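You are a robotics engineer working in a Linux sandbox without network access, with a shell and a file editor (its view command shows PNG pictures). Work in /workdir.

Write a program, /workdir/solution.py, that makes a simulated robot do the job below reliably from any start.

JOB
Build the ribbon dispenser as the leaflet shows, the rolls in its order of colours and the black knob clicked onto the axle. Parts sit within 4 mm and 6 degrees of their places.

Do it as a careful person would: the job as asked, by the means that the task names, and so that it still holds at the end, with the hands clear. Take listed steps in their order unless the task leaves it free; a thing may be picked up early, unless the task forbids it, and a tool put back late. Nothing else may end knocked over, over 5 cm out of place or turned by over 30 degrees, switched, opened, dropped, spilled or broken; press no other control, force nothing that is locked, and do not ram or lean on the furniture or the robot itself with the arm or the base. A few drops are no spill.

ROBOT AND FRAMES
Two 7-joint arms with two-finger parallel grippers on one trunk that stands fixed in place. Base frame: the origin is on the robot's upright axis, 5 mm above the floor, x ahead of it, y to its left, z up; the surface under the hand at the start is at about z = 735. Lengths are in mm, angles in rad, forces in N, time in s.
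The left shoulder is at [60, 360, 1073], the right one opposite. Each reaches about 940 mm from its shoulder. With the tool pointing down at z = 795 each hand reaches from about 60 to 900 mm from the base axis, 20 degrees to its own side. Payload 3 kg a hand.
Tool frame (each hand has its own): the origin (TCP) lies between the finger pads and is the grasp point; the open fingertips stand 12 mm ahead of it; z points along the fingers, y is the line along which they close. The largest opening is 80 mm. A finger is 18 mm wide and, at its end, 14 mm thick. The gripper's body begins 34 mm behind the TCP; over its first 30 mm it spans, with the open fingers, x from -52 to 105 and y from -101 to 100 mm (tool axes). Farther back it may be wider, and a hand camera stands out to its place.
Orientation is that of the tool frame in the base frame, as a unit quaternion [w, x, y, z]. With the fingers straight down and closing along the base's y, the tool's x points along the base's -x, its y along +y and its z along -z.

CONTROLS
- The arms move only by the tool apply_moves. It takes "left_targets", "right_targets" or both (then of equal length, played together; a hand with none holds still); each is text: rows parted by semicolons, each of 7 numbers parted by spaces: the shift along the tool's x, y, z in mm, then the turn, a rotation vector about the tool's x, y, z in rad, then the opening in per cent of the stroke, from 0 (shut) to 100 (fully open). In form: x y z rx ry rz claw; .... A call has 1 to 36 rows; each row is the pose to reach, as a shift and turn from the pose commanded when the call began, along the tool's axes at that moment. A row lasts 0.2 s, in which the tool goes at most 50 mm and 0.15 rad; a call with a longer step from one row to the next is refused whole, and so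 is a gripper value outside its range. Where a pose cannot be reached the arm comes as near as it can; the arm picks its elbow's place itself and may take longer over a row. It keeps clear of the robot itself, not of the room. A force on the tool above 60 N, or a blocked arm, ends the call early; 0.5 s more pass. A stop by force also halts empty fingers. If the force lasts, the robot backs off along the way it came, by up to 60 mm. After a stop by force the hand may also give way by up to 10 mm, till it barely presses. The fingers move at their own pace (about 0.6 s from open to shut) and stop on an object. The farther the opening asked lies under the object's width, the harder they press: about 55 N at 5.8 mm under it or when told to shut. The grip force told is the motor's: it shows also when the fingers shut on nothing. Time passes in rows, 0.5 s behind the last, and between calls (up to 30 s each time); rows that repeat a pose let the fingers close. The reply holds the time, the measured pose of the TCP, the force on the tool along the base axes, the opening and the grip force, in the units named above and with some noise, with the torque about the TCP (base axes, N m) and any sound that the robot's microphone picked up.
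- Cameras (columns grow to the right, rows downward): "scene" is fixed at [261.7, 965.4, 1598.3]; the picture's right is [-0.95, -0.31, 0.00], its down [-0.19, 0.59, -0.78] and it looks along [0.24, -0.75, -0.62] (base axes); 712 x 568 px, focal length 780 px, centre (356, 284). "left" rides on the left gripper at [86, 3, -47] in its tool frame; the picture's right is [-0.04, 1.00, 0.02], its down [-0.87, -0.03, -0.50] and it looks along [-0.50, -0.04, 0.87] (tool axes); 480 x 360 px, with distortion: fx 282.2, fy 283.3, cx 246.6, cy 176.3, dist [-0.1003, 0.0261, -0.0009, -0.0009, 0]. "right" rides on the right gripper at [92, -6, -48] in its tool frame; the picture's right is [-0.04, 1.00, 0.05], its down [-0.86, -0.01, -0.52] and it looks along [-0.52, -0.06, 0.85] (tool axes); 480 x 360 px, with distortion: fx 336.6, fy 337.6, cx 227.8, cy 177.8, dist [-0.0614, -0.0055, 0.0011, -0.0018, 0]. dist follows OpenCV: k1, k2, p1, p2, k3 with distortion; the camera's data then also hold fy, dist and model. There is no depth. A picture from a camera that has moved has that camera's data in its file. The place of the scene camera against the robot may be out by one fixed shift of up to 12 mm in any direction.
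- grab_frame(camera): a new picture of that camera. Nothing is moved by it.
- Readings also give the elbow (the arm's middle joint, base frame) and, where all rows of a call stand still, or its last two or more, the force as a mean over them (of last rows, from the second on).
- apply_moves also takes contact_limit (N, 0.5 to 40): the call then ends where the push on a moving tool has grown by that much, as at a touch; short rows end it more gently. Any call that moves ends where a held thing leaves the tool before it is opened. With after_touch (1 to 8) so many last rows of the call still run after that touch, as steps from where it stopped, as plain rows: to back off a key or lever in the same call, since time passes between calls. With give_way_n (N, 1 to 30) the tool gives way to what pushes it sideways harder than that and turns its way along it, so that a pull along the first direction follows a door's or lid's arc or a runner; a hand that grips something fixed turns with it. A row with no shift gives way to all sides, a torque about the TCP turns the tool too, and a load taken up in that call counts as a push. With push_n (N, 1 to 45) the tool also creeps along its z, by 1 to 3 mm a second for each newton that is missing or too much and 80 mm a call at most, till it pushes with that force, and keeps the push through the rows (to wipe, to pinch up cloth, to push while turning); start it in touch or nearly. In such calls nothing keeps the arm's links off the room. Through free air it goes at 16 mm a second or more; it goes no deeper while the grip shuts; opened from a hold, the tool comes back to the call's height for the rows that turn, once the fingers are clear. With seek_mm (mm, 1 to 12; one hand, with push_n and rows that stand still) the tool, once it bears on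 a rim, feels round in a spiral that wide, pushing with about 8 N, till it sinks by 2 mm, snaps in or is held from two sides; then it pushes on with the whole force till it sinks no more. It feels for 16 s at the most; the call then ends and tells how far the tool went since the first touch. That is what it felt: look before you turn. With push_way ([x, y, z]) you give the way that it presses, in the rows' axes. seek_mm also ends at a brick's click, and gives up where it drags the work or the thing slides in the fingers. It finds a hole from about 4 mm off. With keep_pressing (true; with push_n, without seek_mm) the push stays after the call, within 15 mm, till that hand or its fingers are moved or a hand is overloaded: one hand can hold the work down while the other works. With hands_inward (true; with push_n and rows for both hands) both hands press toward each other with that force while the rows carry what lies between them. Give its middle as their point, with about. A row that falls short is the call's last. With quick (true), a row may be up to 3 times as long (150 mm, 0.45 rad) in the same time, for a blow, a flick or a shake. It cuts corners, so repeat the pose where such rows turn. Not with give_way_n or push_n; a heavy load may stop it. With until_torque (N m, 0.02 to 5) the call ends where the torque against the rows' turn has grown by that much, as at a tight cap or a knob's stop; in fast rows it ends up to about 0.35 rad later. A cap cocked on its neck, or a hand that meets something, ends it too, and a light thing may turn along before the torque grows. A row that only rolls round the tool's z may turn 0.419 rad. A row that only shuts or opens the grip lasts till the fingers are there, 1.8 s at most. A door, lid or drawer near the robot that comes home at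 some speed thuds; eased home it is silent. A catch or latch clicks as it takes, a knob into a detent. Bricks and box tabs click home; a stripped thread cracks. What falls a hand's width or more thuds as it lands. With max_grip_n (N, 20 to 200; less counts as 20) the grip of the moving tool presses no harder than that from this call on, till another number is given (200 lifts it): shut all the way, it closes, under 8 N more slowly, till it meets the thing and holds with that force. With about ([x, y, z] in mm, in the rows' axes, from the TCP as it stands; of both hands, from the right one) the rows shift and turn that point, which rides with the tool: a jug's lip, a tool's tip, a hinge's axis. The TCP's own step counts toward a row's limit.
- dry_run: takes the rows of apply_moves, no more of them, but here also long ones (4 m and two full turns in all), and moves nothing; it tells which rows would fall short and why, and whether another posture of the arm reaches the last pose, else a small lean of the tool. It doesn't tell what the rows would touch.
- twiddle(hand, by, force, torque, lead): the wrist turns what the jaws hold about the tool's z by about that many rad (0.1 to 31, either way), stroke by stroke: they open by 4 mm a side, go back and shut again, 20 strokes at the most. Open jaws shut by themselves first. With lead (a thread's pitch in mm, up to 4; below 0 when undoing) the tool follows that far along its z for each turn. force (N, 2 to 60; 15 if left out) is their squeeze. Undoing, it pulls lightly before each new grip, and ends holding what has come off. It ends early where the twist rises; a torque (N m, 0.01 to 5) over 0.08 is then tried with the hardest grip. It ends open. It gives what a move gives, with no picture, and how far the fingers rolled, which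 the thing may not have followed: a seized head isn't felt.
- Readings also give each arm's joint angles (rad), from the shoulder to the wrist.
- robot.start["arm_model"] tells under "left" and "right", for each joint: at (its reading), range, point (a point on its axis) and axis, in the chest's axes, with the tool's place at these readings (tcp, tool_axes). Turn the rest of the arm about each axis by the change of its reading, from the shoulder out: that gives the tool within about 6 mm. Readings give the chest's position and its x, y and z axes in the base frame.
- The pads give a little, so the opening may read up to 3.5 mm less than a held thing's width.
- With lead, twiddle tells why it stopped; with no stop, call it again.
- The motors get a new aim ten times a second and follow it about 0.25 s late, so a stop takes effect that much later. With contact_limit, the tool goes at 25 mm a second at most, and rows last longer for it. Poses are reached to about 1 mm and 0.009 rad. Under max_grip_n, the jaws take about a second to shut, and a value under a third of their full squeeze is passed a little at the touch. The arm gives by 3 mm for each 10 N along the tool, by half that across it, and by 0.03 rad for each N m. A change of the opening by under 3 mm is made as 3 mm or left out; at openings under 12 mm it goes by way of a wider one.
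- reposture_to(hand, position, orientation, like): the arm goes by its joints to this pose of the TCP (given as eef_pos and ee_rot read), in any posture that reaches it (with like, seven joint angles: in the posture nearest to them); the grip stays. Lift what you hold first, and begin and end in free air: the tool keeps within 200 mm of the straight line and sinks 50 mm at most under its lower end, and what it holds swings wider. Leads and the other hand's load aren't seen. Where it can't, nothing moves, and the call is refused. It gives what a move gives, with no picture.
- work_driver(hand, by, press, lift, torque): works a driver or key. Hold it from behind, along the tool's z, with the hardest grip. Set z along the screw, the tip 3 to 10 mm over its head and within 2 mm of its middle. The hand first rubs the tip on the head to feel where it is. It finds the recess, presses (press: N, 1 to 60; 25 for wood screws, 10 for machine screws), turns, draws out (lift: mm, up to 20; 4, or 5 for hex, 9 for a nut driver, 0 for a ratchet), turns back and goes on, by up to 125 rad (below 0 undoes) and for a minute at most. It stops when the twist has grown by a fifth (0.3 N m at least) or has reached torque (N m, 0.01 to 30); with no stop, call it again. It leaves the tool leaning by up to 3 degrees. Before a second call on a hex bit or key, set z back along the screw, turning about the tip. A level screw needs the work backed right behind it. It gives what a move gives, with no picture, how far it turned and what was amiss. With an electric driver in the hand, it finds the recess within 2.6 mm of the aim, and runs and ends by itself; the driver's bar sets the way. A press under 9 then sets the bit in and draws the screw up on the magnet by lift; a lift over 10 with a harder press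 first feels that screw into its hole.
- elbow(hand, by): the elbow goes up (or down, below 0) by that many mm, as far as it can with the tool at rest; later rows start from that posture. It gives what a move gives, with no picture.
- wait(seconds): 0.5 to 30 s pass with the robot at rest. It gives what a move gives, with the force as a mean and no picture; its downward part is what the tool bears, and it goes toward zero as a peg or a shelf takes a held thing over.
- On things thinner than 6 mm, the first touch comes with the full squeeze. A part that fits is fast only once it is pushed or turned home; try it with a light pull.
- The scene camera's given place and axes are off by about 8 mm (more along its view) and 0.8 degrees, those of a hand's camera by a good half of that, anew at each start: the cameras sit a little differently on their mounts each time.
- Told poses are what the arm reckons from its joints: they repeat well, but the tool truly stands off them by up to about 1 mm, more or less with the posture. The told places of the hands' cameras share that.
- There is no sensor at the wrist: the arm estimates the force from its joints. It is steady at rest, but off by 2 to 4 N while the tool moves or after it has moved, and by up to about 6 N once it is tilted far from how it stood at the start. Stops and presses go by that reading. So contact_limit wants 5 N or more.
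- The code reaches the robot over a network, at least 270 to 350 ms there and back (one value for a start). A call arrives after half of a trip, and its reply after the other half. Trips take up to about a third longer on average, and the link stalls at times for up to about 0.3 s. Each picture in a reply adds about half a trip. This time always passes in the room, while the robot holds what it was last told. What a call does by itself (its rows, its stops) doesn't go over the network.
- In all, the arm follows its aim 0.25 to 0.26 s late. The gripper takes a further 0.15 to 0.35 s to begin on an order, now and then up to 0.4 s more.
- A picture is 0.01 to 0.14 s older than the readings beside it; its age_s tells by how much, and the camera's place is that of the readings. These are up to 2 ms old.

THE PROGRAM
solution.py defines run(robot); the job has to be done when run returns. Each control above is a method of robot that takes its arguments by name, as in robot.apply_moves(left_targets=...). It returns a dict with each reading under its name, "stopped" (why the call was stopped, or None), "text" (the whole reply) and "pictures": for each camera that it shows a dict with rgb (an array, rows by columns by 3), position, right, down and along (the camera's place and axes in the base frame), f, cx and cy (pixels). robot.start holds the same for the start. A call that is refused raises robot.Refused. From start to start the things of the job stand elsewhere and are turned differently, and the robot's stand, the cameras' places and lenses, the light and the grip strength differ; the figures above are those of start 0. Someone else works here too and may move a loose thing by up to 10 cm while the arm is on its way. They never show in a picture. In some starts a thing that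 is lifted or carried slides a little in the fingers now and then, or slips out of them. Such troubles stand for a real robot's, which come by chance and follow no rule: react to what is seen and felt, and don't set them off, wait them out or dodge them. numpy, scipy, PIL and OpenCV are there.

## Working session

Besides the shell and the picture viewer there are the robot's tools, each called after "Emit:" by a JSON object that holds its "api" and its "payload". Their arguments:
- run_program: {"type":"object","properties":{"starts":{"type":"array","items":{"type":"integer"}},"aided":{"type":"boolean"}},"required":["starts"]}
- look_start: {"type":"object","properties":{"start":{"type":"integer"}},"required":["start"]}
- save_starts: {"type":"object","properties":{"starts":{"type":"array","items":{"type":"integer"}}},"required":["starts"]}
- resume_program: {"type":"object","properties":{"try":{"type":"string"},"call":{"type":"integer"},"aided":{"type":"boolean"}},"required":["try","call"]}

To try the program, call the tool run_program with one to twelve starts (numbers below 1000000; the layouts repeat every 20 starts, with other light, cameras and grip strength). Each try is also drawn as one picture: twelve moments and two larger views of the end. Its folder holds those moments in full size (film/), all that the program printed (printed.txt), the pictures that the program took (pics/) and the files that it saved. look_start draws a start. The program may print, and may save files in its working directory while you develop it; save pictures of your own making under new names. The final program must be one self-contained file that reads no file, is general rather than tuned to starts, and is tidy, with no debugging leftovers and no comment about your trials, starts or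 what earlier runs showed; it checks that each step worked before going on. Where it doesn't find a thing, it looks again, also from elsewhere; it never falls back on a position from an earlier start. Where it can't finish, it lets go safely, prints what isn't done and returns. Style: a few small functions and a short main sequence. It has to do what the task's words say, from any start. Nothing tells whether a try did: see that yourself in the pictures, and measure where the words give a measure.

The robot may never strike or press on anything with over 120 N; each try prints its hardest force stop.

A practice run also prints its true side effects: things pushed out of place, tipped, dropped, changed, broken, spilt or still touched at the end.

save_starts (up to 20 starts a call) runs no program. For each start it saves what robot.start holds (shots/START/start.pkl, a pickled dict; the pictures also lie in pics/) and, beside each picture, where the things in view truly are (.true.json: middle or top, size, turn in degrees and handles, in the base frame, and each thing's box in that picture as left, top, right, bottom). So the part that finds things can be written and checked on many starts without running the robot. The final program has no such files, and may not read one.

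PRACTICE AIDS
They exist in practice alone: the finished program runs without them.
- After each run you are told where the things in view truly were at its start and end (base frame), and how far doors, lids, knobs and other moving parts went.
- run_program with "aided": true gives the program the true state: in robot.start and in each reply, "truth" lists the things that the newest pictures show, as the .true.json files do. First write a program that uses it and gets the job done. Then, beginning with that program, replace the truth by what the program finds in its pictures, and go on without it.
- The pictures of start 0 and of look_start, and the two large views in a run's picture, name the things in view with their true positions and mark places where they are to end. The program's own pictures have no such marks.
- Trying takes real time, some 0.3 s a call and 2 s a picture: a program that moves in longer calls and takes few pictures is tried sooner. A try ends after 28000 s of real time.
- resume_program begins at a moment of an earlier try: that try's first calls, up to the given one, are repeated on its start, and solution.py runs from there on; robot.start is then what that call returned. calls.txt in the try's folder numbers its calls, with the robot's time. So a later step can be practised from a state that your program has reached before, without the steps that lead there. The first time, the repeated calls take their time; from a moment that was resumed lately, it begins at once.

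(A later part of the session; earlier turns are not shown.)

```bash
cd /workdir && cat src/10_geom.py src/50_arm.py src/55_bench.py
```

```text
"""Builds the ribbon dispenser.

The hand cameras' pictures are matched with edge models of the kit to find the parts, and the leaflet
tells the order of colours. The base is stood within reach of both hands; then cheeks, rolls, axle,
knob and rail are put in by sight and touch, and each is looked at in its place before the next.
"""

import collections
import contextlib
import copy
import functools
import itertools

import cv2
import numpy as np
from scipy.linalg import block_diag
from scipy.optimize import linear_sum_assignment
from scipy.spatial import ConvexHull
from scipy.spatial.transform import Rotation

# ---------------------------------------------------------------- poses (4 x 4, mm)

X, Y, Z = np.eye(3)
SAME = np.eye(4)


def unit(v):
    return v / (np.linalg.norm(v, axis=-1, keepdims=True) + 1e-12)


def frame(axes=np.eye(3), origin=(0, 0, 0)):
    pose = np.eye(4)
    pose[:3, :3], pose[:3, 3] = axes, origin
    return pose


def shift(x=0.0, y=0.0, z=0.0):
    return frame(origin=(x, y, z))


def turn(axis, degrees):
    return frame(Rotation.from_rotvec(axis * np.radians(degrees)).as_matrix())


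def inv(pose):
    return np.linalg.inv(pose)


def carry(pose, points):
    return np.asarray(points) @ pose[:3, :3].T + pose[:3, 3]


def twist(six):
    """The pose for a shift and a rotation vector."""
    return frame(Rotation.from_rotvec(six[3:]).as_matrix(), six[:3])


def between(a, b):
    """The shift and rotation vector that lead from a to b, in a's axes."""
    step = inv(a) @ b
    return np.r_[step[:3, 3], Rotation.from_matrix(step[:3, :3]).as_rotvec()]


def gap(a, b):
    """How far two poses are apart, in mm and in degrees."""
    step = between(a, b)
    return np.linalg.norm(step[:3]), np.degrees(np.linalg.norm(step[3:]))


def heading(v):
    return np.degrees(np.arctan2(v[..., 1], v[..., 0]))


def aimed(yaw, lean=0.0):
    """The tool pointing down with its camera looking toward yaw, then leant so that the camera rises."""
    return turn(Z, yaw) @ turn(Y, lean + 180)


# ---------------------------------------------------------------- arms

STROKE = 80.0
HOME_X, HOME_Y = 410, 365
ROW_MM, ROW_DEGREES, MOST_ROWS = 42.0, 7.5, 23
JOINT_BULGE = 125
HAND_EXTREMES = np.array([(x, y, z, 1) for x, y in ((110, 0), (-60, 0), (0, 103), (0, -103)) for z in (-35, -230)])


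class Trouble(Exception):
    """A step did not work."""


class NoWay(Trouble):
    """No move was found for a step."""


class Arm:
    def __init__(self, robot, side):
        self.robot, self.side, self.other = robot, side, None
        self.sign = 1 if side == "left" else -1
        chest = frame(np.transpose(robot.start["chest axes"]), robot.start["chest position"])
        self.shoulder = carry(chest, [60, 360 * self.sign, 0])
        self.home = shift(HOME_X, HOME_Y * self.sign, 1100) @ aimed(0, 5)
        self.porch = shift(140, -30 * self.sign) @ self.home
        self.posture = [-0.25 * self.sign, -0.6, 0.22 * self.sign, 2.55, 0.12 * self.sign, 1.3, -0.12 * self.sign]
        self.wall, self.missed, self.snaps = shift(y=620 * self.sign), [], 0
        self.read(robot.start)
        self.aim, self.opening = self.pose, STROKE
        self.camera = Camera(inv(self.pose) @ told_pose(robot.start["pictures"][side]))

    def read(self, reply):
        w, x, y, z = reply[self.side + "_ee_rot"]
        self.pose = frame(Rotation.from_quat([x, y, z, w]).as_matrix(), reply[self.side + "_eef_pos"])
        self.width, self.elbow, self.reply = reply[self.side + "_grip_width"], reply[self.side + "_elbow"], reply
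        self.snaps += "snap" in reply.get("text", "")

    def hand(self, margin=0):
        return Body(hand_shape(round(self.width), margin), self.pose)

    def wrist(self, poses):
        """The wrist's place, its bearing from the shoulder, and its roll off the middle of its range."""
        across, closing, along, place = np.moveaxis(poses[..., :3, :], -1, 0)
        flange = place - 207 * along
        forearm = unit((flange - self.shoulder) * [1, 1, 0]) - 0.45 * Z
        offset = unit(np.cross(along, np.cross(forearm, along)))
        roll = np.degrees(np.arctan2(-(offset * closing).sum(-1), -(offset * across).sum(-1))) + 45 * self.sign
        return flange - 88 * offset, heading(forearm), (roll + 180) % 360 - 180

    def underside(self, poses):
        """The lowest point of the wrist's housing, which dips as the axis of its joint tilts."""
        place = self.wrist(poses)[0]
        axis = unit(np.cross(poses[..., :3, 2], place - poses[..., :3, 3]))
        return place - (72 + 75 * np.abs(axis[..., 2:])) * Z

    def room(self, points):
        """How far points are from the wall on this arm's side."""
        return -self.sign * carry(inv(self.wall), points)[..., 1]

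    def elbow_room(self, poses, wrists):
        """The least room left to the elbow, which swings out when the tool leans close to the shoulder."""
        reach, lean = wrists - self.shoulder, poses[..., :3, 2] * [1, 1, 0]
        sideways = np.abs(np.cross(unit(reach * [1, 1, 0]), lean)[..., 2])
        swing = 55 + 150 * np.linalg.norm(lean, axis=-1) + 130 * sideways
        return self.room(self.shoulder + 0.3 * reach) - swing * ramp(np.linalg.norm(reach, axis=-1), 380, 320)

    def strain(self, poses):
        """How awkward poses are for this arm; infinite where they are out of its reach."""
        place, _, roll = self.wrist(poses)
        distance = np.linalg.norm(place - self.shoulder, axis=-1)
        strain = 3 * ramp(distance, 660, 718) + 3 * ramp(distance, 310, 235) + 3 * ramp(np.abs(roll), 100, 160)
        room = np.minimum(self.room(place), self.elbow_room(poses, place))
        strain += 2 * ramp(room, JOINT_BULGE + 75, JOINT_BULGE + 15)
        beyond = (distance > 718) | (distance < 235) | (np.abs(roll) > 160) | (room < JOINT_BULGE + 15)
        extremes = np.swapaxes(poses[..., :3, :] @ HAND_EXTREMES.T, -1, -2)
        at_other_home = (extremes[..., 0] < HOME_X + 115) & (self.sign * extremes[..., 1] < 150 - HOME_Y)
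        beyond |= (at_other_home | (self.room(extremes) < 15)).any(-1)
        for missed in self.missed:
            beyond |= np.all(np.linalg.norm(poses - missed, axis=-2) < [0.15, 0.15, 0.15, 40], axis=-1)
        return np.where(beyond, np.inf, strain)

    def coordinates(self, pose):
        """Place, swing and spin of a pose; straight lines in these keep the wrist within its range."""
        axis = np.cross(-Z, pose[:3, 2])
        swing = unit(axis) * np.arctan2(np.linalg.norm(axis), -pose[2, 2])
        spin = heading(Rotation.from_rotvec(-swing).apply(-pose[:3, 0]))
        _, bearing, roll = self.wrist(pose)
        spin += 360 * round((bearing + roll - 45 * self.sign - spin) / 360)
        return np.r_[pose[:3, 3], swing, spin]

    def way(self, targets, stride):
        """Poses, a row apart, that lead through the targets."""
        poses, stops = [], [self.coordinates(pose) for pose in (self.aim, *targets)]
        for a, b in zip(stops, stops[1:]):
            degrees = np.degrees(np.linalg.norm((b - a)[3:6])) + abs((b - a)[6])
            count = int(max(np.linalg.norm((b - a)[:3]) / ROW_MM, degrees / ROW_DEGREES) / stride) + 1
            poses += [twist(c[:6]) @ aimed(c[6]) for c in np.linspace(a, b, count + 1)[1:]]
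        return poses

    def rows(self, poses):
        rows = np.array([[*between(self.aim, pose), 100 * self.opening / STROKE] for pose in poses])
        for before, spin in zip(rows[:, 3:6], rows[1:, 3:6]):
            if np.linalg.norm(spin - before) > np.pi:
                spin -= 2 * np.pi * unit(spin)
        return {self.side + "_targets": "; ".join(" ".join("%.5f" % v for v in row) for row in rows)}

    def reaches(self, *targets):
        try:
            return "every row is in reach" in self.robot.dry_run(**self.rows(self.way(targets, 7)))["text"]
        except self.robot.Refused:
            return False

    def send(self, poses, **options):
        """Play rows; true if all of them ran. A stop leaves both arms aimed at where they are."""
        reply, self.aim = self.robot.apply_moves(**self.rows(poses), **options), poses[-1]
        whole = not reply["stopped"] and "out of reach" not in reply["text"]
        for arm in (self, self.other):
            arm.read(reply)
            arm.aim = arm.aim if whole else arm.pose
        return whole

    def move(self, *targets, stride=1.0, **options):
        """Go through the targets, keeping an eye on the elbow; true if nothing stopped the arm."""
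        poses = self.way(targets, stride)
        while poses:
            if stride == 1 and not options:
                self.tuck_in()
            if self.room(self.elbow) < JOINT_BULGE + 25 * stride:
                self.read(self.robot.elbow(hand=self.side, by=60))
            count = int(np.clip((self.room(self.elbow) - JOINT_BULGE) / (14 * stride), 1, MOST_ROWS))
            if not self.send(poses[:count], **options):
                return False
            del poses[:count]
        return True

    def go(self, *targets, **options):
        self.move(*targets, **options)
        self.verify(targets[-1])

    def verify(self, pose):
        if max(gap(pose, self.pose)) > 3.5:
            self.aim = self.pose
            raise Trouble(f"the {self.side} arm fell short ({self.reply['stopped'] or 'no stop was told'})")

    def grip(self, opening):
        self.opening = float(np.clip(opening, 0, STROKE))
        self.send([self.aim] * 2)

    def reposture(self, pose, joints):
        """Go to a pose by the joints, in the posture nearest to the given one."""
        orientation = np.roll(Rotation.from_matrix(pose[:3, :3]).as_quat(), 1).tolist()
        with contextlib.suppress(self.robot.Refused):
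            self.read(self.robot.reposture_to(hand=self.side, position=pose[:3, 3].tolist(),
                                              orientation=orientation, like=joints))
            self.aim = self.pose if self.reply["stopped"] else pose

    def tuck_in(self):
        """Swing an elbow that has wandered out toward the wall back in; the tool may sway meanwhile."""
        first, second, third, *others = map(float, self.reply[self.side + "_joint angles"])
        swing = min(max(third, -0.45), 0.45)
        if self.sign * swing < -0.1 and self.room(self.elbow) < JOINT_BULGE + 30 + 120 * abs(swing):
            self.reposture(self.aim, [first + swing, second, third - swing, *others])


# ---------------------------------------------------------------- moving about over the table

MIDDLE = np.array([680.0, 0.0, 735.0])
HEADROOM = 112.0


class Relief:
    """The height of the things on the table, on a grid of 1 mm."""

    corner, size = np.array([150, -900]), np.array([1200, 1800])

    def __init__(self, bodies, floor):
        self.heights = np.full(self.size, floor, np.float32)
        for body in bodies:
            for planes, corners in zip(body.shape.planes, np.split(body.corners, body.shape.breaks)):
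                self.add(planes @ inv(body.pose), corners[:, :2] - self.corner)

    def add(self, planes, corners):
        (x0, y0), (x1, y1) = np.clip([corners.min(0), corners.max(0) + 1], 0, self.size).astype(int)
        cells = np.moveaxis(np.mgrid[x0:x1, y0:y1], 0, 2) + self.corner
        slope = planes[:, 2] + 1e-9
        crossing = -(cells @ planes[:, :2].T + planes[:, 3]) / slope
        top, bottom = crossing[..., slope > 0].min(2), crossing[..., slope < 0].max(2)
        self.heights[x0:x1, y0:y1] = np.maximum(self.heights[x0:x1, y0:y1], top * (top > bottom))

    def grown(self, margin):
        new = copy.copy(self)
        new.heights = (cv2.dilate if margin > 0 else cv2.erode)(self.heights, np.ones([2 * abs(margin) + 1] * 2))
        return new

    def roomy(self):
        return self.grown(3)

    def wide(self):
        return self.grown(10)

    def vast(self):
        return self.grown(70)

    def lean(self):
        return self.grown(-3)

    def gaps(self, poses, points):
        """How high points are above the relief, for each of many poses."""
        x, y, z = (np.float32(poses[:, k, :3]) @ points.T + np.float32(poses[:, k, 3:]) for k in range(3))
        cells = [np.clip(v + (0.5 - c), 0, n - 1).astype(np.int32) for v, c, n in zip((x, y), self.corner, self.size)]
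        return z - self.heights[tuple(cells)]

    def least_gaps(self, poses, points):
        return np.concatenate([self.gaps(some, points).min(1) for some in np.array_split(poses, len(poses) // 999 + 1)])

    def misfit(self, poses, shape, slack):
        """By how much more than the slack a shape would float above the relief or, below 0, be sunk in it."""
        points = np.vstack([shape.samples(50)[:, :3], shape.samples(9)[:, :3] / 4])
        sunk = np.minimum(self.lean.least_gaps(poses, points) + slack, 0)
        return sunk + np.maximum(self.roomy.least_gaps(poses, points) - slack - 40, 0)

    def clears(self, poses, points, least=0.0):
        clear = np.ones(len(poses), bool)
        for some in np.split(points, range(84, len(points), 400)):
            clear[clear] = self.least_gaps(poses[clear], some) >= least
        return clear


class Bench:
    """The two arms and what is known of the things before them."""

    def __init__(self, robot):
        self.robot = robot
        self.arms = self.left, self.right = Arm(robot, "left"), Arm(robot, "right")
        self.left.other, self.right.other = self.right, self.left
        self.things, self.table, self.scale = [], MIDDLE[2], 1.0
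        self.base, self.leaflet, self.boards = None, None, []

    def load(self, arm):
        return next((thing for thing in self.things if thing.holder is arm), None)

    def besides(self, *bodies):
        return [thing for thing in self.things if thing not in bodies and thing.holder not in filter(None, bodies)]

    def relief(self, part):
        return Relief(self.besides(part), self.table)

    def airspace(self, arm):
        """What an arm has to stay above on its way: the level of all parts, the leaflet, the other hand."""
        tall = [thing for thing in self.besides(self.load(arm)) if thing.corners[:, 2].max() > self.table + HEADROOM]
        return Relief(tall + [arm.other.hand()], self.table + HEADROOM).grown(22)

    def bulk(self, arm):
        """Points on an arm's hand and on what it holds."""
        part = self.load(arm)
        points = hand_shape(STROKE).edges[::8, :3]
        return np.float32(np.vstack([points, carry(part.offset, part.points[::3])]) if part else points)

    def above(self, pose, height=130):
        return shift(z=max(0, self.table + height - pose[2, 3])) @ pose

    def travel(self, arm, target, *onward):
        """Take an arm up, across and down to a pose, provided that it can also go on from there."""
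        for way in itertools.islice(self.routes(arm, target), 3):
            if arm.reaches(*way, *onward):
                arm.go(*way)
                return arm.tuck_in()
        arm.missed += [target, *onward]
        raise Trouble(f"the {arm.side} arm found no way")

    def routes(self, arm, target):
        """The lowest clear way to a pose, then ways that swing nearer to the robot."""
        airspace, bulk = self.airspace(arm), self.bulk(arm)
        for back in (0, 120, 240):
            for height in (130, 160, 200, 260, 340):
                up, over = self.above(arm.aim, height), self.above(target, height)
                way = [up, *[shift(-back * ramp(pose[0, 3], 350, 750)) @ pose for pose in (up, over) if back], over]
                if airspace.clears(np.array(arm.way(way, 0.5)[len(arm.way([up], 0.5)):]), bulk).all():
                    yield way + [target]
                    break

    def park(self, *arms):
        """Take arms home; one that holds something waits over the table, so that nothing can fall to the floor."""
        for arm in arms:
            if self.load(arm):
                board = self.boards[self.arms.index(arm)]
                wait = shift(board.pose[0, 3], HOME_Y * arm.sign, self.table + 190) @ aimed(0)
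                arm.move(*next(self.routes(arm, wait), [self.above(arm.aim, 190)]))
            elif gap(arm.aim, arm.home)[0] > 5:
                ways = itertools.chain(self.routes(arm, arm.porch), self.routes(arm, arm.home))
                arm.move(*next(ways, [self.above(arm.aim, 300)]))
                if arm.pose[2, 3] > self.table + HEADROOM + 70:
                    arm.reposture(arm.home, arm.posture)

    def picture(self, arm):
        picture = self.robot.grab_frame(camera=arm.side)["pictures"][arm.side]
        return View(picture, arm.camera, [arm.hand(3), arm.other.hand(3)])

    def look(self, arm, point, directions, distance=170, past=(), unlike=()):
        """Take a picture of a point, about along one of the directions, past some bodies, unlike other directions."""
        turns = [aimed(yaw, lean) for yaw in range(0, 360, 15) for lean in (-40, -28, -15, 0, 15, 30)]
        aims = [inv(shift(*carry(arm.camera.mount, np.array([0, -0.1, 1]) * (distance + more))))
                for more in (0, 40, 90, 150, 250)]
        poses = (shift(*point) @ np.array(turns)[:, None] @ np.array(aims)).reshape(-1, 4, 4)
        sights = point - (poses @ arm.camera.mount)[:, :3, 3]
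        cost = (arm.strain(poses) + np.linalg.norm(sights, axis=1) / 60
                + 3 * np.arccos(0.999 * (unit(sights) @ unit(np.array(directions)).T).max(1))
                + 2 * sum(ramp(unit(sights) @ unit(direction), 0.92, 1) for direction in unlike)
                + 10 * sum(body.hides(point, point - sights) for body in past)
                + 20 * ramp(arm.sign * (poses[:, 1] - arm.other.pose[1]) @ [0, 0, -180, 1], 280, 200))
        cost[~self.airspace(arm).clears(poses, self.bulk(arm), 5)] = np.inf
        for choice in np.argsort(cost)[:min(6, np.isfinite(cost).sum())]:
            with contextlib.suppress(Trouble):
                self.travel(arm, poses[choice])
                return self.picture(arm)
        raise Trouble(f"the {arm.side} arm found no place to look from")

    def look_around(self, arm, point, yaws, distance, past=(), slant=27):
        """Pictures of a point from several sides; the yaws count from the arm's bearing to it."""
        self.park(arm.other)
        bearing, views = heading(point - arm.shoulder), []
        for yaw in yaws:
            unlike = [point - view.pose[:3, 3] for view in views] + [-Z] * (slant > 20)
            views.append(self.look(arm, point, [aimed(bearing + yaw, -slant)[:3, 2]], distance, past, unlike))
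        return views

    def nearest(self, point):
        return min(self.arms, key=lambda arm: np.linalg.norm(point - arm.shoulder) + 1000 * bool(self.load(arm)))
```

```bash
cd /workdir && cat src/70_plan.py src/80_hand.py
```

```text
# ---------------------------------------------------------------- choosing grasps and places

REGRASP, SAFE_INLAND = 12.0, 115.0
LANE = np.float32([(x, y, 20) for x in range(-170, 350, 6) for y in range(-45, 46, 9)])


def effort(arm, relief, tools, width):
    """What it costs an arm to open or close its hand at each of these poses; infinite where it cannot."""
    lean, tilt = np.degrees(np.arccos(-0.9999 * tools[..., 2, 2])), np.abs(tools[..., 2, 1])
    cost = np.where((lean < 53) & (tilt < 0.55), (lean / 35) ** 2 + 25 * tilt, np.inf)
    cost[cost > cost.min(-1, keepdims=True) + 3] = np.inf
    fair = tools[cost < np.inf]
    room = relief.vast.gaps(SAME[None], arm.underside(fair))[0]
    cost[cost < np.inf] += arm.strain(fair) + np.where(room > 0, 3 * ramp(room, 30, 0), np.inf)
    for ground, penalty in ((relief, np.inf), (relief.roomy, 2), (relief.wide, 1)):
        cost[cost < np.inf] += np.where(ground.clears(tools[cost < np.inf], hand_points(width), 0.4), 0, penalty)
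    return cost


def holds(bench, relief, part, poses, grips):
    """For each arm, grasp and pose of a part: the least effort, and the twin of the pose that gives it."""
    alike = poses[..., None, :, :] @ np.array(part.twins)
    costs = np.array([[effort(arm, relief, alike @ grasp, width) + cost for grasp, width, cost in grips]
                      for arm in bench.arms])
    return costs.min(-1), np.array(part.twins)[costs.argmin(-1)]


def inland(bench, points):
    """How far points lie within the ground between the things on the table and the edges seen beside them."""
    known = [body.corners for body in (bench.base, bench.leaflet, *bench.boards)]
    for arm, board in zip(bench.arms, bench.boards):
        if abs(arm.wall[1, 3]) < FAR_OFF:
            known.append(carry(arm.wall, carry(inv(arm.wall), board.corners) * X))
    lines = ConvexHull(np.vstack(known)[:, :2]).equations
    return -(points[..., :2] @ lines[:, :2].T + lines[:, 2]).max(-1)


def peril(bench, poses):
    """The cost of working so near the table's edge that a part which slips may roll off."""
    return (np.maximum(SAFE_INLAND - inland(bench, poses[..., :3, 3]), 0) / 45) ** 2


def free_places(bench, part, relief, turns, step):
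    """Poses in which a part would lie on level ground with room around it."""
    grid = np.mgrid[420:850:step, -450:451:step, 0:1].reshape(3, -1).T
    grid, places = grid[inland(bench, grid) > 25], []
    for pose in turns:
        poses = np.array([shift(*point) for point in grid]) @ pose
        flat = np.float32(carry(pose, part.points[::3]) * [1, 1, 0] @ pose[:3, :3])
        low, high = -relief.gaps(poses, flat).max(1), -relief.wide.gaps(poses, flat).min(1)
        poses[:, 2, 3] = high - carry(pose, part.shape.corners)[:, 2].min()
        within = inland(bench, grid[:, None] + carry(pose, flat[::3])).min(1) > 0
        places += list(poses[within & (high - low < 0.5)])
    return np.reshape(places, (-1, 4, 4))


def stopovers(bench, part, relief):
    """Places to put a part down for a new grasp; first as it will lie there, then tilted either way."""
    turns = [turn(Z, yaw) @ rest for yaw in range(0, 360, 30) for rest in part.rests
             if yaw == 0 or not (part.round and abs(rest[2, 0]) > 0.9)]
    lying = free_places(bench, part, relief, turns, 50)
    if len(lying) < 15 * len(turns):
        lying = free_places(bench, part, relief, turns, 25)
    for stay in part.stays:
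        lying = lying[np.linalg.norm(lying[:, :3, 3] - stay, axis=1) > 40]
    costs = np.hypot(lying[:, 0, 3] - 550, lying[:, 1, 3] / 2) / 50 + peril(bench, lying)
    lying = lying[np.argsort(costs, kind="stable")[:30 * len(turns)]]
    stops = np.array([lying @ turn(Y, tilt) for tilt in dict.fromkeys((0, -part.tipping, part.tipping))])
    lowest = (stops[..., 2, :3] @ part.shape.corners.T).min(-1)
    stops[..., 2, 3] += lowest[0] - lowest
    return stops


Move = collections.namedtuple("Move", "arm start end width offset lies")


def plan(bench, part, path, arms):
    """The next move toward having a part in one of the arms, held so that it can follow a path.

    The move ends at the end of the path, or else at a stopover, and then tells how the part lies there.
    """
    relief, held = bench.relief(part), part.held
    grips = part.grasps + [(inv(part.offset), part.width, 0)] if held else part.grasps
    costs, twins = holds(bench, relief, part, np.array([part.pose, *path]), grips)
    if held:
        costs[..., 0] = np.inf
        costs[bench.arms.index(part.holder), -1, 0] = 0
    onward = finish = costs[..., 1:].max(2) + [[0 if arm in arms else np.inf] for arm in bench.arms]
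    if np.isinf(costs[..., 0] + finish).all():
        stops = stopovers(bench, part, relief)
        there, turned = holds(bench, relief, part, stops, grips)
        for _ in range(3):
            via = there + REGRASP + peril(bench, stops) + (there[:, :, 0] + onward[..., None]).min((0, 1))
            via[:, :, 1:] += 1
            onward = np.minimum(finish, via.min((2, 3), initial=np.inf))
    choice = cheapest(costs[..., 0] + onward, part)
    arm, (grasp, width, _) = bench.arms[choice[0]], grips[choice[1]]
    start = part.pose @ twins[choice][0] @ grasp
    if finish[choice] < np.inf:
        grasp = twins[choice][-1] @ grasp
        return Move(arm, start, path[-1] @ grasp, width, inv(grasp), None)
    stop = cheapest(via[choice], part)
    grasp = turned[choice][stop] @ grasp
    return Move(arm, start, stops[stop] @ grasp, width, inv(grasp), stops[0, stop[1]])


def cheapest(costs, part):
    if np.isinf(costs).all():
        raise NoWay(f"no way was found to take the {part.name}")
    return np.unravel_index(np.argmin(costs), costs.shape)


def hindrance(bench, relief, part, pose):
    """The least effort with which a part can be taken at a pose."""
    return holds(bench, relief, part, pose[None], part.grasps)[0].min()


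def tracks(bench, relief, part, yaws):
    """Clear ways for a part to slide, never toward the table's edge: start, length and the hindrance at the end."""
    centre = part.pose[:3, 3]
    for yaw, length in itertools.product(yaws, (35, 70)):
        track = shift(*centre[:2], part.corners[:, 2].min()) @ turn(Z, yaw)
        slid = np.array([track @ shift(x) @ inv(track) @ part.pose for x in range(5, length + 1, 5)])
        inward = inland(bench, slid[-1, :3, 3]) > 25 or track[:3, 0] @ (MIDDLE - centre) > length / 2
        if inward and relief.lean.clears(slid, part.points, -2.5).all():
            yield track, length, max(hindrance(bench, relief, part, pose) for pose in slid[-2:])


def strokes(bench, relief, part):
    """How a fingertip can shift a part: cost, start and length. It pushes along an axis or drags a flat top.

    Where sliding would not free the part, a push high up on a broad side is preferred, which lays it on another face.
    """
    height = np.ptp(part.corners[:, 2])
    axes = np.vstack([e * (part.pose @ twin)[:3, :3].T for twin in part.twins[::3] for e in BOTH])
    for track, length, then in tracks(bench, relief, part, np.unique(heading(axes[np.abs(axes[:, 2]) < 0.5]).round())):
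        rear = carry(inv(track), part.corners)[:, 0].min() - 22
        for rise in np.arange(2, height - 3, 4):
            yield min(then + rise / 4, 200 - rear - rise), track @ shift(rear, 0, rise), length + 10
    if not part.round and height < 14:
        for track, length, then in tracks(bench, relief, part, range(0, 360, 30)):
            yield then + 4, track @ shift(z=height - 2.2), length


def pushes(bench, part):
    """Ways to shift a part with the shut fingers: cost, arm and the tool's path."""
    relief = bench.relief(part)
    for cost, start, length in strokes(bench, relief, part):
        for arm, spin in itertools.product(bench.arms, range(0, 360, 90)):
            path = np.array([start @ shift(x, 0, FINGERTIP) @ aimed(spin) for x in np.linspace(0, length, 6)])
            yield cost + length / 35 + effort(arm, relief, path[:, None], 0).max(), arm, path


def in_the_lane(bench, part, poses):
    """Whether a part would lie where the axle and the knob are brought to the base, for each of many poses."""
    local = inv(bench.base.pose) @ poses
    x, y, z = (local[:, k, :3] @ part.points.T + local[:, k, 3:] for k in range(3))
    return ((x > LANE[0, 0]) & (x < LANE[-1, 0] - 20) & (np.abs(y) < 35) & (z > LANE[0, 2])).any(1)


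def building_site(bench):
    """Where the base faces the robot, well off the table's edge, in reach of both hands and with room at its ends."""
    base, relief, leaflet = bench.base, bench.relief(bench.base), Relief([bench.leaflet], bench.table)
    sites = free_places(bench, base, relief, [turn(Z, yaw) for yaw in range(-130, -49, 5)], 10)
    cost = np.abs(heading(sites[:, :3, 0]) + 90) / 15 + np.abs(sites[:, 0, 3] - 630) / 70 + peril(bench, sites)
    cost += 4 * ~relief.clears(sites, LANE) + ~relief.grown(35).clears(sites, base.points, -1)
    for arm, stations, spin in zip(bench.arms, ((-130, -100), range(105, 306, 40)), (0, 180)):
        far_end = sites[:, :3, 3] + 60 * arm.sign * sites[:, :3, 0]
        cost += (np.maximum(np.linalg.norm((far_end - arm.shoulder)[:, :2], axis=1) - 700, 0) / 50) ** 2
        tools = sites[:, None, None] @ np.array([[shift(x, 0, 42) @ aimed(spin, -25)] for x in stations])
        cost += np.minimum(effort(arm, leaflet, tools, 22).max((1, 2)), 30)
    return sites[np.argmin(cost)] if len(sites) else base.pose


# ---------------------------------------------------------------- handling parts

TOUCH, CREEP = 11, 0.04


def hover(bench, arm, *path):
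    bench.travel(arm, bench.above(shift(z=55) @ path[0]), *path)


def lower(arm, pose, further=0):
    """Go down to a pose or a little further, slowly over the last stretch; a touch ends it."""
    if arm.move(shift(z=8) @ pose, contact_limit=TOUCH):
        arm.move(shift(z=-further) @ pose, stride=CREEP, contact_limit=TOUCH)


def way_out(bench, part):
    """The shift that draws a part out of the dispenser, if it is in there."""
    depth = part.lead - shortfall(bench, part) if entered(bench, part) else 0
    return shift(*(bench.base.pose[:3, :3] @ part.way_in * -depth))


def pick(bench, part, move):
    """Look at a part once more from above, then take it and lift it."""
    arm, expected = move.arm, part.pose
    arm.opening = STROKE
    hover(bench, arm, move.start)
    views = [bench.picture(arm)]
    if part.holder:
        follow(bench, part.holder, views)
    there = follow(bench, part, views)
    tool, arm.opening = part.pose @ inv(expected) @ move.start, move.width + PLAY
    log("pick", part, gap(move.start, tool))
    if not there or max(gap(move.start, tool)) > 5:
        raise Trouble(f"the {part.name} is not where it was seen")
    arm.go(shift(z=50) @ tool)
    arm.missed.append(tool)
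    lower(arm, tool)
    arm.verify(tool)
    off_centre, out = twist(between(tool, arm.pose) * [1, 0, 1, 0, 1, 0]), way_out(bench, part) @ tool
    arm.grip(0)
    if abs(arm.width - move.width) > 4:
        raise Trouble(f"the fingers did not close on the {part.name}")
    arm.missed.pop()
    part.holder, part.offset, part.width = arm, inv(off_centre) @ move.offset, round(arm.width)
    arm.go(out, shift(z=30) @ out, stride=0.2)


def release(arm, part):
    part.pass_to(None)
    arm.grip(arm.width + PLAY)
    arm.move(shift(z=40) @ arm.aim, stride=0.3)
    arm.opening = STROKE


def side_views(bench, arm, part):
    """The other hand's pictures of a free end of a held part."""
    other, grip, views = arm.other, arm.pose[:3, 3], []
    end = max(part.corners, key=lambda c: np.linalg.norm(c - grip) - 1.2 * np.linalg.norm((c - other.shoulder)[:2]))
    for directions in part.watched:
        with contextlib.suppress(Trouble):
            views.append(bench.look(other, 0.7 * end + 0.3 * part.pose[:3, 3], directions @ part.pose[:3, :3].T,
                                    past=[arm.hand(), *bench.besides(part)]))
    return views


def grip_holds(bench, arm, part, views):
    """Measure how a part sits in the fingers now; true if it has not slid far."""
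    if abs(arm.width - part.width) > 2.5:
        raise Trouble(f"the {part.name} has slipped in the fingers")
    if isinstance(part, Knob):  # the fingers hide too much of it
        log("grip", part, arm.width)
        return True
    before = part.pose
    in_doubt = not follow(bench, part, views) or max(gap(before, part.pose)) > 1.5
    log("grip", part, between(before, part.pose), len(views), arm.width)
    if in_doubt and len(views) == 1:
        part.pose = before
        follow(bench, part, views + side_views(bench, arm, part))
        bench.park(arm.other)
        log("grip2", part, between(before, part.pose))
    return max(gap(before, part.pose)) < 4


def fetch(bench, part, path, arms):
    """Bring a part above the start of a path, held by one of the arms so that it can follow it; returns that arm."""
    if part.holder in bench.boards:
        seek(bench, part)
    for _ in range(10):
        move = part.move = plan(bench, part, path, arms)
        log("plan", part.name, move)
        arm = move.arm
        bench.park(arm.other)
        if part.held:
            part.offset = move.offset
        else:
            pick(bench, part, move)
        hover(bench, arm, path[0] @ inv(move.offset) if move.lies is None else move.end, move.end)
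        if grip_holds(bench, arm, part, [bench.picture(arm)]):
            if move.lies is None:
                return arm
            lay_down(bench, arm, part, move)
    raise Trouble(f"the {part.name} could not be turned into the right grasp")


def lay_down(bench, arm, part, move):
    lower(arm, move.end, 1)
    release(arm, part)
    part.pose, part.stays = move.lies, (*part.stays, move.lies[:3, 3])
    seek(bench, part)


def set_aside(bench, arm, part):
    """Put a part down on a free spot by touch, tilted just as it hangs in the fingers."""
    relief, turns = bench.relief(part), [turn(Z, yaw) @ frame(part.pose[:3, :3]) for yaw in range(-90, 91, 30)]
    places = free_places(bench, part, relief.grown(15), turns, 25)
    tools = places @ inv(part.offset)
    costs = (effort(arm, relief, shift(z=8) @ tools[:, None], part.width)[:, 0] + 20 * in_the_lane(bench, part, places)
             + np.linalg.norm(tools[:, :3, 3] - MIDDLE, axis=1) / 100 - 4 * tools[:, :3, 1] @ arm.pose[:3, 1])
    tool = tools[cheapest(costs, part)]
    bench.park(arm.other)
    hover(bench, arm, tool)
    lower(arm, tool, 10)
    release(arm, part)


def nudge(bench, part):
    """Shift a part along the ground with the shut fingers, to where they can get round it."""
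    costs, arms, paths = zip(*pushes(bench, part), (np.inf, None, None))
    choice, = cheapest(np.array(costs), part)
    arm, (start, *_, end) = arms[choice], paths[choice]
    log("nudge", part, start[:3, 3], end[:3, 3])
    bench.park(arm.other)
    arm.opening = 0
    hover(bench, arm, start, end)
    lower(arm, start)
    arm.verify(start)
    arm.move(end, stride=0.1, contact_limit=TOUCH)
    arm.move(bench.above(arm.aim), stride=0.3)
    arm.opening, part.pose = STROKE, end @ inv(start) @ part.pose
    seek(bench, part)


def withdraw(bench, arm):
    """Lift a hand out from among the things; it keeps only what it is known to hold."""
    if bench.load(arm) and arm.width < 2.5:
        bench.load(arm).pass_to(None)
    if bench.load(arm):
        arm.move(way_out(bench, bench.load(arm)) @ arm.aim, stride=0.2)
    else:
        arm.grip(arm.width + 8)
    arm.move(bench.above(arm.aim), stride=0.3)
    if not bench.load(arm):
        arm.opening = STROKE
```

```bash
cd /workdir && cat src/90_steps.py; cat dev/tr.sh dev/lr.sh; dev/tr.sh 050 200 | head -60
```

```text
# ---------------------------------------------------------------- the leaflet's steps

AXLE_SHORT = 15.0
TRIES = 7
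HARDEST_SQUEEZE = 52


def line_up(bench, part, arms, short=0):
    """Fetch a part and hold it just before its way in, measured against the base; returns the arm."""
    for _ in range(3):
        path = [at_seat(bench, part, off) for off in np.linspace(part.lead, short, 2 + int(part.lead / 20))]
        arm, before = fetch(bench, part, path, arms), bench.base.pose
        arm.go(at_seat(bench, part, part.lead + 3) @ inv(part.offset), contact_limit=TOUCH)
        views = [bench.picture(arm)]
        if part.snug or support(bench.base, views, bench.things) < 0.5:
            views += side_views(bench, arm, part)
        there = follow(bench, bench.base, views)
        log("sight", bench.base, between(before, bench.base.pose))
        if not there or max(gap(before, bench.base.pose)) > 6:
            raise Trouble("the base is not where it was seen")
        if len(views) == 1 or grip_holds(bench, arm, part, views):
            return arm
    raise Trouble(f"the {part.name} keeps sliding in the fingers")


def steer(bench, arm, part, steps):
    """Take a held part gently through poses given against its seat, making up for the sag at its leading end."""
    tip = carry(part.offset, part.way_in * (part.shape.corners @ part.way_in).max())
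    sag = (carry(arm.aim, tip) - carry(arm.pose, tip)) @ bench.base.pose[:3, :3] * (part.way_in == 0)
    seat = at_seat(bench, part, 0) @ shift(*sag)
    arm.move(*[seat @ step @ inv(part.offset) for step in steps], stride=0.07, contact_limit=TOUCH)


def goes_in(bench, arm, part, steps):
    """Steer a part through the steps; false if it bears on a rim instead, and then it is drawn back."""
    steer(bench, arm, part, steps[:1])
    log("   at", between(at_seat(bench, part, 0), part.pose))
    steer(bench, arm, part, steps)
    follow(bench, bench.base, [bench.picture(each) for each in bench.arms if gap(each.aim, each.home)[0] > 5])
    log("in", between(at_seat(bench, part, 0), part.pose), bench.base)
    caught = shortfall(bench, part) + steps[-1][:3, 3] @ part.way_in < part.caught
    if not caught:
        arm.move(shift(*(bench.base.pose[:3, :3] @ part.way_in * -10)) @ arm.aim, stride=0.1)
    return caught


def feed(bench, arm, part, steps):
    """Get a part through the steps, if need be a little to one side of them."""
    if not any(goes_in(bench, arm, part, aside @ steps) for aside in part.asides):
        raise Trouble(f"the {part.name} did not go in")


def confirm(bench, part):
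    inspect(bench, part)
    if not part.done:
        raise Trouble(f"the {part.name} is not home")


def set_out(bench, base):
    """Stand the base with its lettering toward the robot, where both hands can work on it."""
    site = building_site(bench)
    arm = fetch(bench, base, [site], bench.arms)
    lower(arm, site @ inv(base.offset), 2)
    release(arm, base)
    seek(bench, base)
    if max(gap(site, base.pose)) > 12:
        raise Trouble("the base does not stand where it was put")
    base.done = True


def put_in(bench, part):
    """Lower a cheek into its slot, a roll into its pocket or the rail onto the pins."""
    arm = line_up(bench, part, bench.arms)
    feed(bench, arm, part, part.entry)
    release(arm, part)
    confirm(bench, part)


def make_way(bench, part):
    """Lay a part elsewhere because it is in the lane of the axle."""
    set_aside(bench, fetch(bench, part, [shift(z=40) @ part.pose], bench.arms), part)
    part.stays = (part.pose[:3, 3],)
    seek(bench, part)


def thread(bench, axle):
    """Push the axle through the cheeks and rolls while the left camera watches the base."""
    if not entered(bench, axle) or shortfall(bench, axle) > AXLE_SHORT + 4:
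        arm, base = line_up(bench, axle, [bench.right], AXLE_SHORT), bench.base
        bench.look(bench.left, carry(base.pose, (-70, 0, 20)), [base.pose[:3, 0] - Z])
        for start, end in ((axle.lead, axle.lead - 25), (32, AXLE_SHORT)):
            feed(bench, arm, axle, [shift(start), shift(end)])
        release(arm, axle)
    with backing(bench, bench.right, axle):
        follow(bench, bench.base, [bench.picture(arm) for arm in bench.arms])
    confirm(bench, axle)


@contextlib.contextmanager
def backing(bench, arm, part):
    """Push the axle or the knob lightly home with the tip of the shut fingers, and stay behind it meanwhile."""
    rear = turn(Z, heading(part.way_in)) @ shift((part.shape.corners @ part.way_in).min())
    stances = np.array([rear @ aimed(0, lean) @ shift(9, 0, -10) for lean in (-30, -25, -20)])
    path = np.array([at_seat(bench, part, short) for short in (shortfall(bench, part) + 12, -1)])
    costs = effort(arm, bench.relief(part), (path @ stances[:, None])[:, :, None], 0).max((1, 2))
    start, end = path @ stances[cheapest(costs + np.arange(len(stances)), part)]
    arm.opening = 0
    hover(bench, arm, start, end)
    arm.go(start, contact_limit=TOUCH)
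    arm.move(end, stride=0.07, contact_limit=TOUCH)
    log("backed", costs)
    part.holder, part.offset = bench.base, part.seat
    yield
    arm.go(start, shift(z=50) @ start, stride=0.3)
    arm.opening = STROKE


def squeeze(bench, knob, snaps):
    """Move the hands toward each other along the axle, step by step, until the knob has snapped on."""
    left, right = bench.arms
    way, starts = bench.base.pose[:3, 0], (left.aim, right.aim)

    def advance(distance):
        goal = shift(*(-distance * way)) @ starts[1]
        whole = left.send([shift(*(distance * way)) @ starts[0]] * 2, **right.rows([goal] * 2))
        right.read(left.reply)
        right.aim = goal if whole else right.pose
        log("   squeeze", distance, left.reply["left_wrist_force"], left.reply["right_wrist_force"], between(at_seat(bench, knob, 0), knob.pose), left.snaps)
        return whole and abs(left.reply["left_wrist_force"] @ way) < HARDEST_SQUEEZE

    for distance in np.arange(1.5, 26, 1.5):
        if left.snaps > snaps or not advance(distance):
            break
    knob.needs_snap = left.snaps == snaps
    advance(0)


def press_on(bench, knob, axle):
    """Press the knob onto the axle's tip while the right hand holds against the axle's head."""
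    arm = line_up(bench, knob, [bench.left], 2)
    snaps = arm.snaps
    for aside in (SAME, *knob.asides):
        with backing(bench, bench.right, axle):
            if goes_in(bench, arm, knob, aside @ knob.entry):
                squeeze(bench, knob, snaps)
                return release(arm, knob)
    raise Trouble("the knob did not go on")


def click_on(bench, knob):
    """Put the knob on the axle, or squeeze it again if it sits there and has not snapped."""
    axle, = [thing for thing in bench.things if isinstance(thing, Axle)]
    if knob.held or not entered(bench, knob):
        press_on(bench, knob, axle)
    elif knob.needs_snap:
        with backing(bench, bench.right, axle), backing(bench, bench.left, knob):
            squeeze(bench, knob, bench.left.snaps)
    confirm(bench, knob)


STEPS = {Base: set_out, Cheek: put_in, Roll: put_in, Axle: thread, Knob: click_on, Rail: put_in}


def recover(bench, part, thorough):
    """After a step has failed: get the hands clear and find out anew how things lie.

    A thorough recovery also puts the part down, looks over the whole table and rules out the last move.
    """
    for arm in bench.arms:
        withdraw(bench, arm)
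    if part.held and (thorough or abs(part.holder.width - part.width) > 2.5):
        set_aside(bench, part.holder, part)
    find_again(bench, bench.base)
    if thorough:
        take_stock(bench)
        if part.move:
            part.move.arm.missed.append(part.move.end)
    if part is not bench.base:
        find_again(bench, part)
    if not part.holder and np.isinf(hindrance(bench, bench.relief(part), part, part.pose)):
        nudge(bench, part)


def next_step(bench, part, *later):
    """The step for the first of the missing parts, unless a later part has to make way for it."""
    for other in later if isinstance(part, Axle) and not part.held else ():
        if not other.stays and in_the_lane(bench, other, other.pose[None]):
            return make_way, other
    return STEPS[type(part)], part


def build(bench, parts):
    """Do the first step that is not yet done, until all are; after one that failed, look first how things lie."""
    failures, failed = collections.Counter(), None
    while missing := [part for part in parts if not part.done]:
        step, part = next_step(bench, *missing)
        try:
            if failed:
                recover(bench, failed, thorough=failures[failed] % 2 == 0)
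            else:
                bench.park(*bench.arms)
                checkpoint(bench)
                step(bench, part)
                bench.left.missed, bench.right.missed = [], []
            failed = None
        except (Trouble, bench.robot.Refused) as trouble:
            log("TROUBLE", trouble)
            failed = failed or part
            if isinstance(trouble, NoWay):
                bench.left.missed, bench.right.missed, failed.move = [], [], None
            failures[failed] += 1
            if failures[failed] == TRIES:
                raise
            print(f"Trying again, as {trouble}.")


def stand_clear(bench):
    """Put down whatever the hands still hold and take them home."""
    for arm in bench.arms:
        with contextlib.suppress(Trouble, bench.robot.Refused):
            withdraw(bench, arm)
            if bench.load(arm):
                set_aside(bench, arm, bench.load(arm))
            bench.park(arm)


def persist(step, bench):
    for _ in range(2):
        with contextlib.suppress(Trouble, bench.robot.Refused):
            return step(bench)
        log("TROUBLE in survey")
    return step(bench)


def run(robot):
    bench, parts = Bench(robot), []
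    try:
        parts = persist(survey, bench)
        build(bench, [bench.base, *parts])
        print("The ribbon dispenser is built.")
    except (Trouble, robot.Refused) as trouble:
        missing = ", ".join(part.name for part in parts if not part.done) or "all parts"
        print(f"Not finished, as {trouble}. Not in place: {missing}.")
    finally:
        stand_clear(bench)
#!/bin/bash
for d in /workdir/runs/$1_start*; do echo "== $(basename $d) $(grep -c '\] in ' $d/log.txt) feeds; snap $(grep 'heard: snap' $d/log.txt | sed 's/.*snap *//' | cut -c1-22| tr '\n' ' ') $(grep felt $d/log.txt | cut -d' ' -f3-)"; grep -E "TROUBLE|REFUSED|CRASH|leant|thud|nudge|left the tool|passed its" $d/log.txt | cut -c1-${2:-150}; done
#!/bin/bash
# lr.sh run from to [width]
awk -v a=$2 -v b=$3 '{n=substr($1,2)+0} /^\[/&&n>=a&&n<=b' /workdir/runs/$1/log.txt | sed 's/the force on the tool changed.*/touch/; s/stopped in row//; s/hand would fall short//' | cut -c1-${4:-200}
== 050_start160 11 feeds; snap l[ 2.9  12.2  -0.5   0  felt 2.14
[674 1366s] TROUBLE the right arm found no way
[695 1400s] TROUBLE the right arm found no way
[702 1408s] TROUBLE the right arm found no way
[723 1439s] TROUBLE the right arm found no way
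[730 1447s] TROUBLE the right arm found no way
[751 1478s] TROUBLE the right arm found no way
[758 1486s] TROUBLE the right arm found no way
== 050_start180 11 feeds; snap l[ 0.6  22.    0.5   0  felt 0.34
[582 1228s] TROUBLE the fingers did not close on the knob
[631 1319s] nudge knob s0.91 e[0.2 0.2 0.4] [ 559.18 -222.43  757.38] [ 552.14 -177.98  757.38]
[743 1544s]    move: {} the right forearm leant on something, up to 15 N r[-1.1  -1.4  -0.3   0.09 -0.25  0.12][ 424. -432.  811.]
[752 1554s] TROUBLE the right arm found no way
[773 1589s] TROUBLE the right arm found no way
[780 1598s] TROUBLE the right arm found no way
[801 1630s] TROUBLE the right arm found no way
[808 1638s] TROUBLE the right arm found no way
[829 1670s] TROUBLE the right arm found no way
[836 1679s] TROUBLE the right arm found no way
== 050_start182 12 feeds; snap l[-3.2  35.5   1.1  -0  felt 20.29
felt 20.19
felt 1.33
[88 176s] TROUBLE in survey
[777 1588s] TROUBLE no way was found to take the rail
[806 1643s] nudge rail s0.96 e[0.3 0.6 0.2] [ 586.29 -151.37  770.63] [ 568.79 -121.06  770.63]
== 050_start185 12 feeds; snap l[-2.8  38.2  -0.1   0  felt 0.20
== 050_start188 12 feeds; snap l[-10.8   35.9    0.9   felt 0.82
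```

```bash
cd /workdir && dev/lr.sh 050_start160 655 705 260; echo; dev/lr.sh 050_start180 735 752 260
```

```text
[661 1342s]    follow board s0.90 0.80 [ 0.3 -0.1 -0.   0.  -0.   0. ]
[661 1342s] find rail s0.99 e[0.2 0.  0.1] True 25 0.73 [ 444.2 -380.   750.1] [ 0.29  0.96 -0.  ]
[661 1342s] plan rail w20 r(424,-432,761 y73 l0 d261 r36)>r(609,-67,826 y75 l0 d536 r2)
[664 1353s]    follow rail s0.93 e[-0.1 -0.6  0.9] 0.83 [-0.7  0.1  0.1 -0.   0.  -0. ]
[664 1353s] pick rail s0.93 e[-0.1 -0.6  0.9] (0.67 0.00)
[665 1356s]    ELBOW apply_moves 100.09 [111.1, -565.1, 1322.1] [424.7, -432.1, 810.0] [1.447, -0.565, -1.972]
[666 1358s]    move: {'hand': 'right', 'by': 60} right hand out of reach, approached as far as the arm can: row 1
[667 1360s]    ELBOW apply_moves 146.61 [188.1, -521.9, 1326.1] [424.6, -431.9, 768.8] [1.972, -0.475, -2.416]
[668 1362s]    ELBOW apply_moves 138.74 [191.0, -529.9, 1318.9] [424.3, -432.1, 761.4] [1.972, -0.506, -2.421]
[669 1364s]    ELBOW apply_moves 137.64 [190.9, -531.0, 1317.9] [424.2, -432.1, 760.5] [1.97, -0.51, -2.421]
[670 1365s]    ELBOW apply_moves 158.24 [179.9, -509.9, 1337.0] [423.8, -432.2, 783.2] [1.948, -0.419, -2.386]
[672 1366s]    dry: right : row 2, 3, 4, 5, 6 (row 2: joint 5, 6 at its end (1 is at the shoulder); short by 13.0 mm and 0.017 rad; another posture of the arm reaches the last pose)
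[673 1366s]    dry: right : row 4, 5, 6, 7, 8 (row 4: joint 5, 6 at its end (1 is at the shoulder); short by 178.0 mm and 0.192 rad; another posture of the arm reaches the last pose)
[674 1366s]    dry: right : row 4, 5, 6, 7, 8 (row 4: joint 5, 6 at its end (1 is at the shoulder); short by 140.0 mm and 0.157 rad; another posture of the arm reaches the last pose)
[674 1366s] TROUBLE the right arm found no way
[679 1376s]    move: {} right hand out of reach, approached as far as the arm can: row 8 (row 8: joint 6, 7 at its end (1 is at the shoulder); short by 7.0 mm and 0.052 rad) r[-0.8   0.6   0.    0.04 -0.16  0.09][ 501. -399.  910.]
[688 1388s] find base s0.86 e[ 0.2  0.1 -0.3] True 25 0.36 [623.4 -13.8 734.9] [-0.26 -0.97  0.  ]
[691 1399s]    move: {} right hand out of reach, approached as far as the arm can: row 2 (row 2: joint 6, 7 at its end (1 is at the shoulder); short by 11.0 mm and 0.087 rad) r[-1.4   1.3   0.3  -0.09 -0.15  0.01][ 501. -397.  908.]
[692 1400s] checkpoint 556
[692 1400s] plan rail w19 r(501,-397,908 y35 l-7 d316 r-8)>r(472,-123,752 y-30 l-0 d404 r-105) via
[693 1400s]    dry: right : row 2, 3, 4, 5, 6 (row 2: joint 6, 7 at its end (1 is at the shoulder); short by 128.0 mm and 0.541 rad; another posture of the arm reaches the last pose)
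[694 1400s]    dry: right : row 3, 4, 5, 6, 7, 8 (row 3: joint 6, 7 at its end (1 is at the shoulder); short by 93.0 mm and 0.401 rad; another posture of the arm reaches the last pose)
[695 1400s]    dry: right : row 3, 4, 5, 6, 7, 8 (row 3: joint 6, 7 at its end (1 is at the shoulder); short by 77.0 mm and 0.332 rad; another posture of the arm reaches the last pose)
[695 1400s] TROUBLE the right arm found no way
[700 1408s]    dry: right : row 2, 3, 4 (row 2: joint 6, 7 at its end (1 is at the shoulder); short by 257.0 mm and 0.471 rad; another posture of the arm reaches the last pose)
[701 1408s]    dry: right : row 3, 4, 5, 6 (row 3: joint 6, 7 at its end (1 is at the shoulder); short by 106.0 mm and 0.227 rad; another posture of the arm reaches the last pose)
[702 1408s]    dry: right : row 4, 5, 6 (row 4: joint 6, 7 at its end (1 is at the shoulder); short by 172.0 mm and 0.0 rad; another posture of the arm reaches the last pose)
[702 1408s] TROUBLE the right arm found no way

[739 1529s]    follow board s0.94 0.84 [ 0.7 -0.1 -0.  -0.  -0.   0.1]
[739 1529s] find rail s0.99 e[-0.1  0.2  0.7] True 25 0.71 [ 443.9 -379.8  749.7] [0.28 0.96 0.  ]
[739 1529s] plan rail w20 r(424,-432,761 y74 l-0 d262 r36)>r(618,-60,827 y85 l0 d547 r12)
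[742 1540s]    follow rail s0.98 e[-0.5 -0.1  1.7] 0.88 [-0.3  0.3  0.1 -0.  -0.   0. ]
[742 1540s] pick rail s0.98 e[-0.5 -0.1  1.7] (0.45 0.03)
[743 1544s]    ELBOW apply_moves 100.34 [109.8, -564.8, 1323.1] [424.0, -432.3, 810.9] [1.44, -0.567, -1.967]
[743 1544s]    move: {} the right forearm leant on something, up to 15 N r[-1.1  -1.4  -0.3   0.09 -0.25  0.12][ 424. -432.  811.]
[744 1545s]    move: {'hand': 'right', 'by': 60} right hand out of reach, approached as far as the arm can: row 1
[745 1548s]    ELBOW apply_moves 144.36 [186.9, -524.1, 1325.0] [424.5, -432.0, 768.9] [1.958, -0.48, -2.403]
[746 1550s]    ELBOW apply_moves 136.61 [190.1, -532.0, 1317.9] [424.4, -432.0, 761.0] [1.958, -0.513, -2.41]
[747 1551s]    ELBOW apply_moves 136.61 [190.1, -532.0, 1317.9] [424.4, -432.0, 761.1] [1.958, -0.513, -2.41]
[748 1553s]    ELBOW apply_moves 156.11 [179.1, -512.0, 1337.2] [424.2, -431.8, 782.9] [1.936, -0.424, -2.375]
[750 1554s]    dry: right : row 2, 3, 4, 5, 6 (row 2: joint 5, 6 at its end (1 is at the shoulder); short by 18.0 mm and 0.035 rad; another posture of the arm reaches the last pose)
[751 1554s]    dry: right : row 4, 5, 6, 7, 8 (row 4: joint 5, 6 at its end (1 is at the shoulder); short by 185.0 mm and 0.209 rad; another posture of the arm reaches the last pose)
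[752 1554s]    dry: right : row 4, 5, 6, 7, 8 (row 4: joint 5, 6 at its end (1 is at the shoulder); short by 143.0 mm and 0.175 rad; another posture of the arm reaches the last pose)
[752 1554s] TROUBLE the right arm found no way
```

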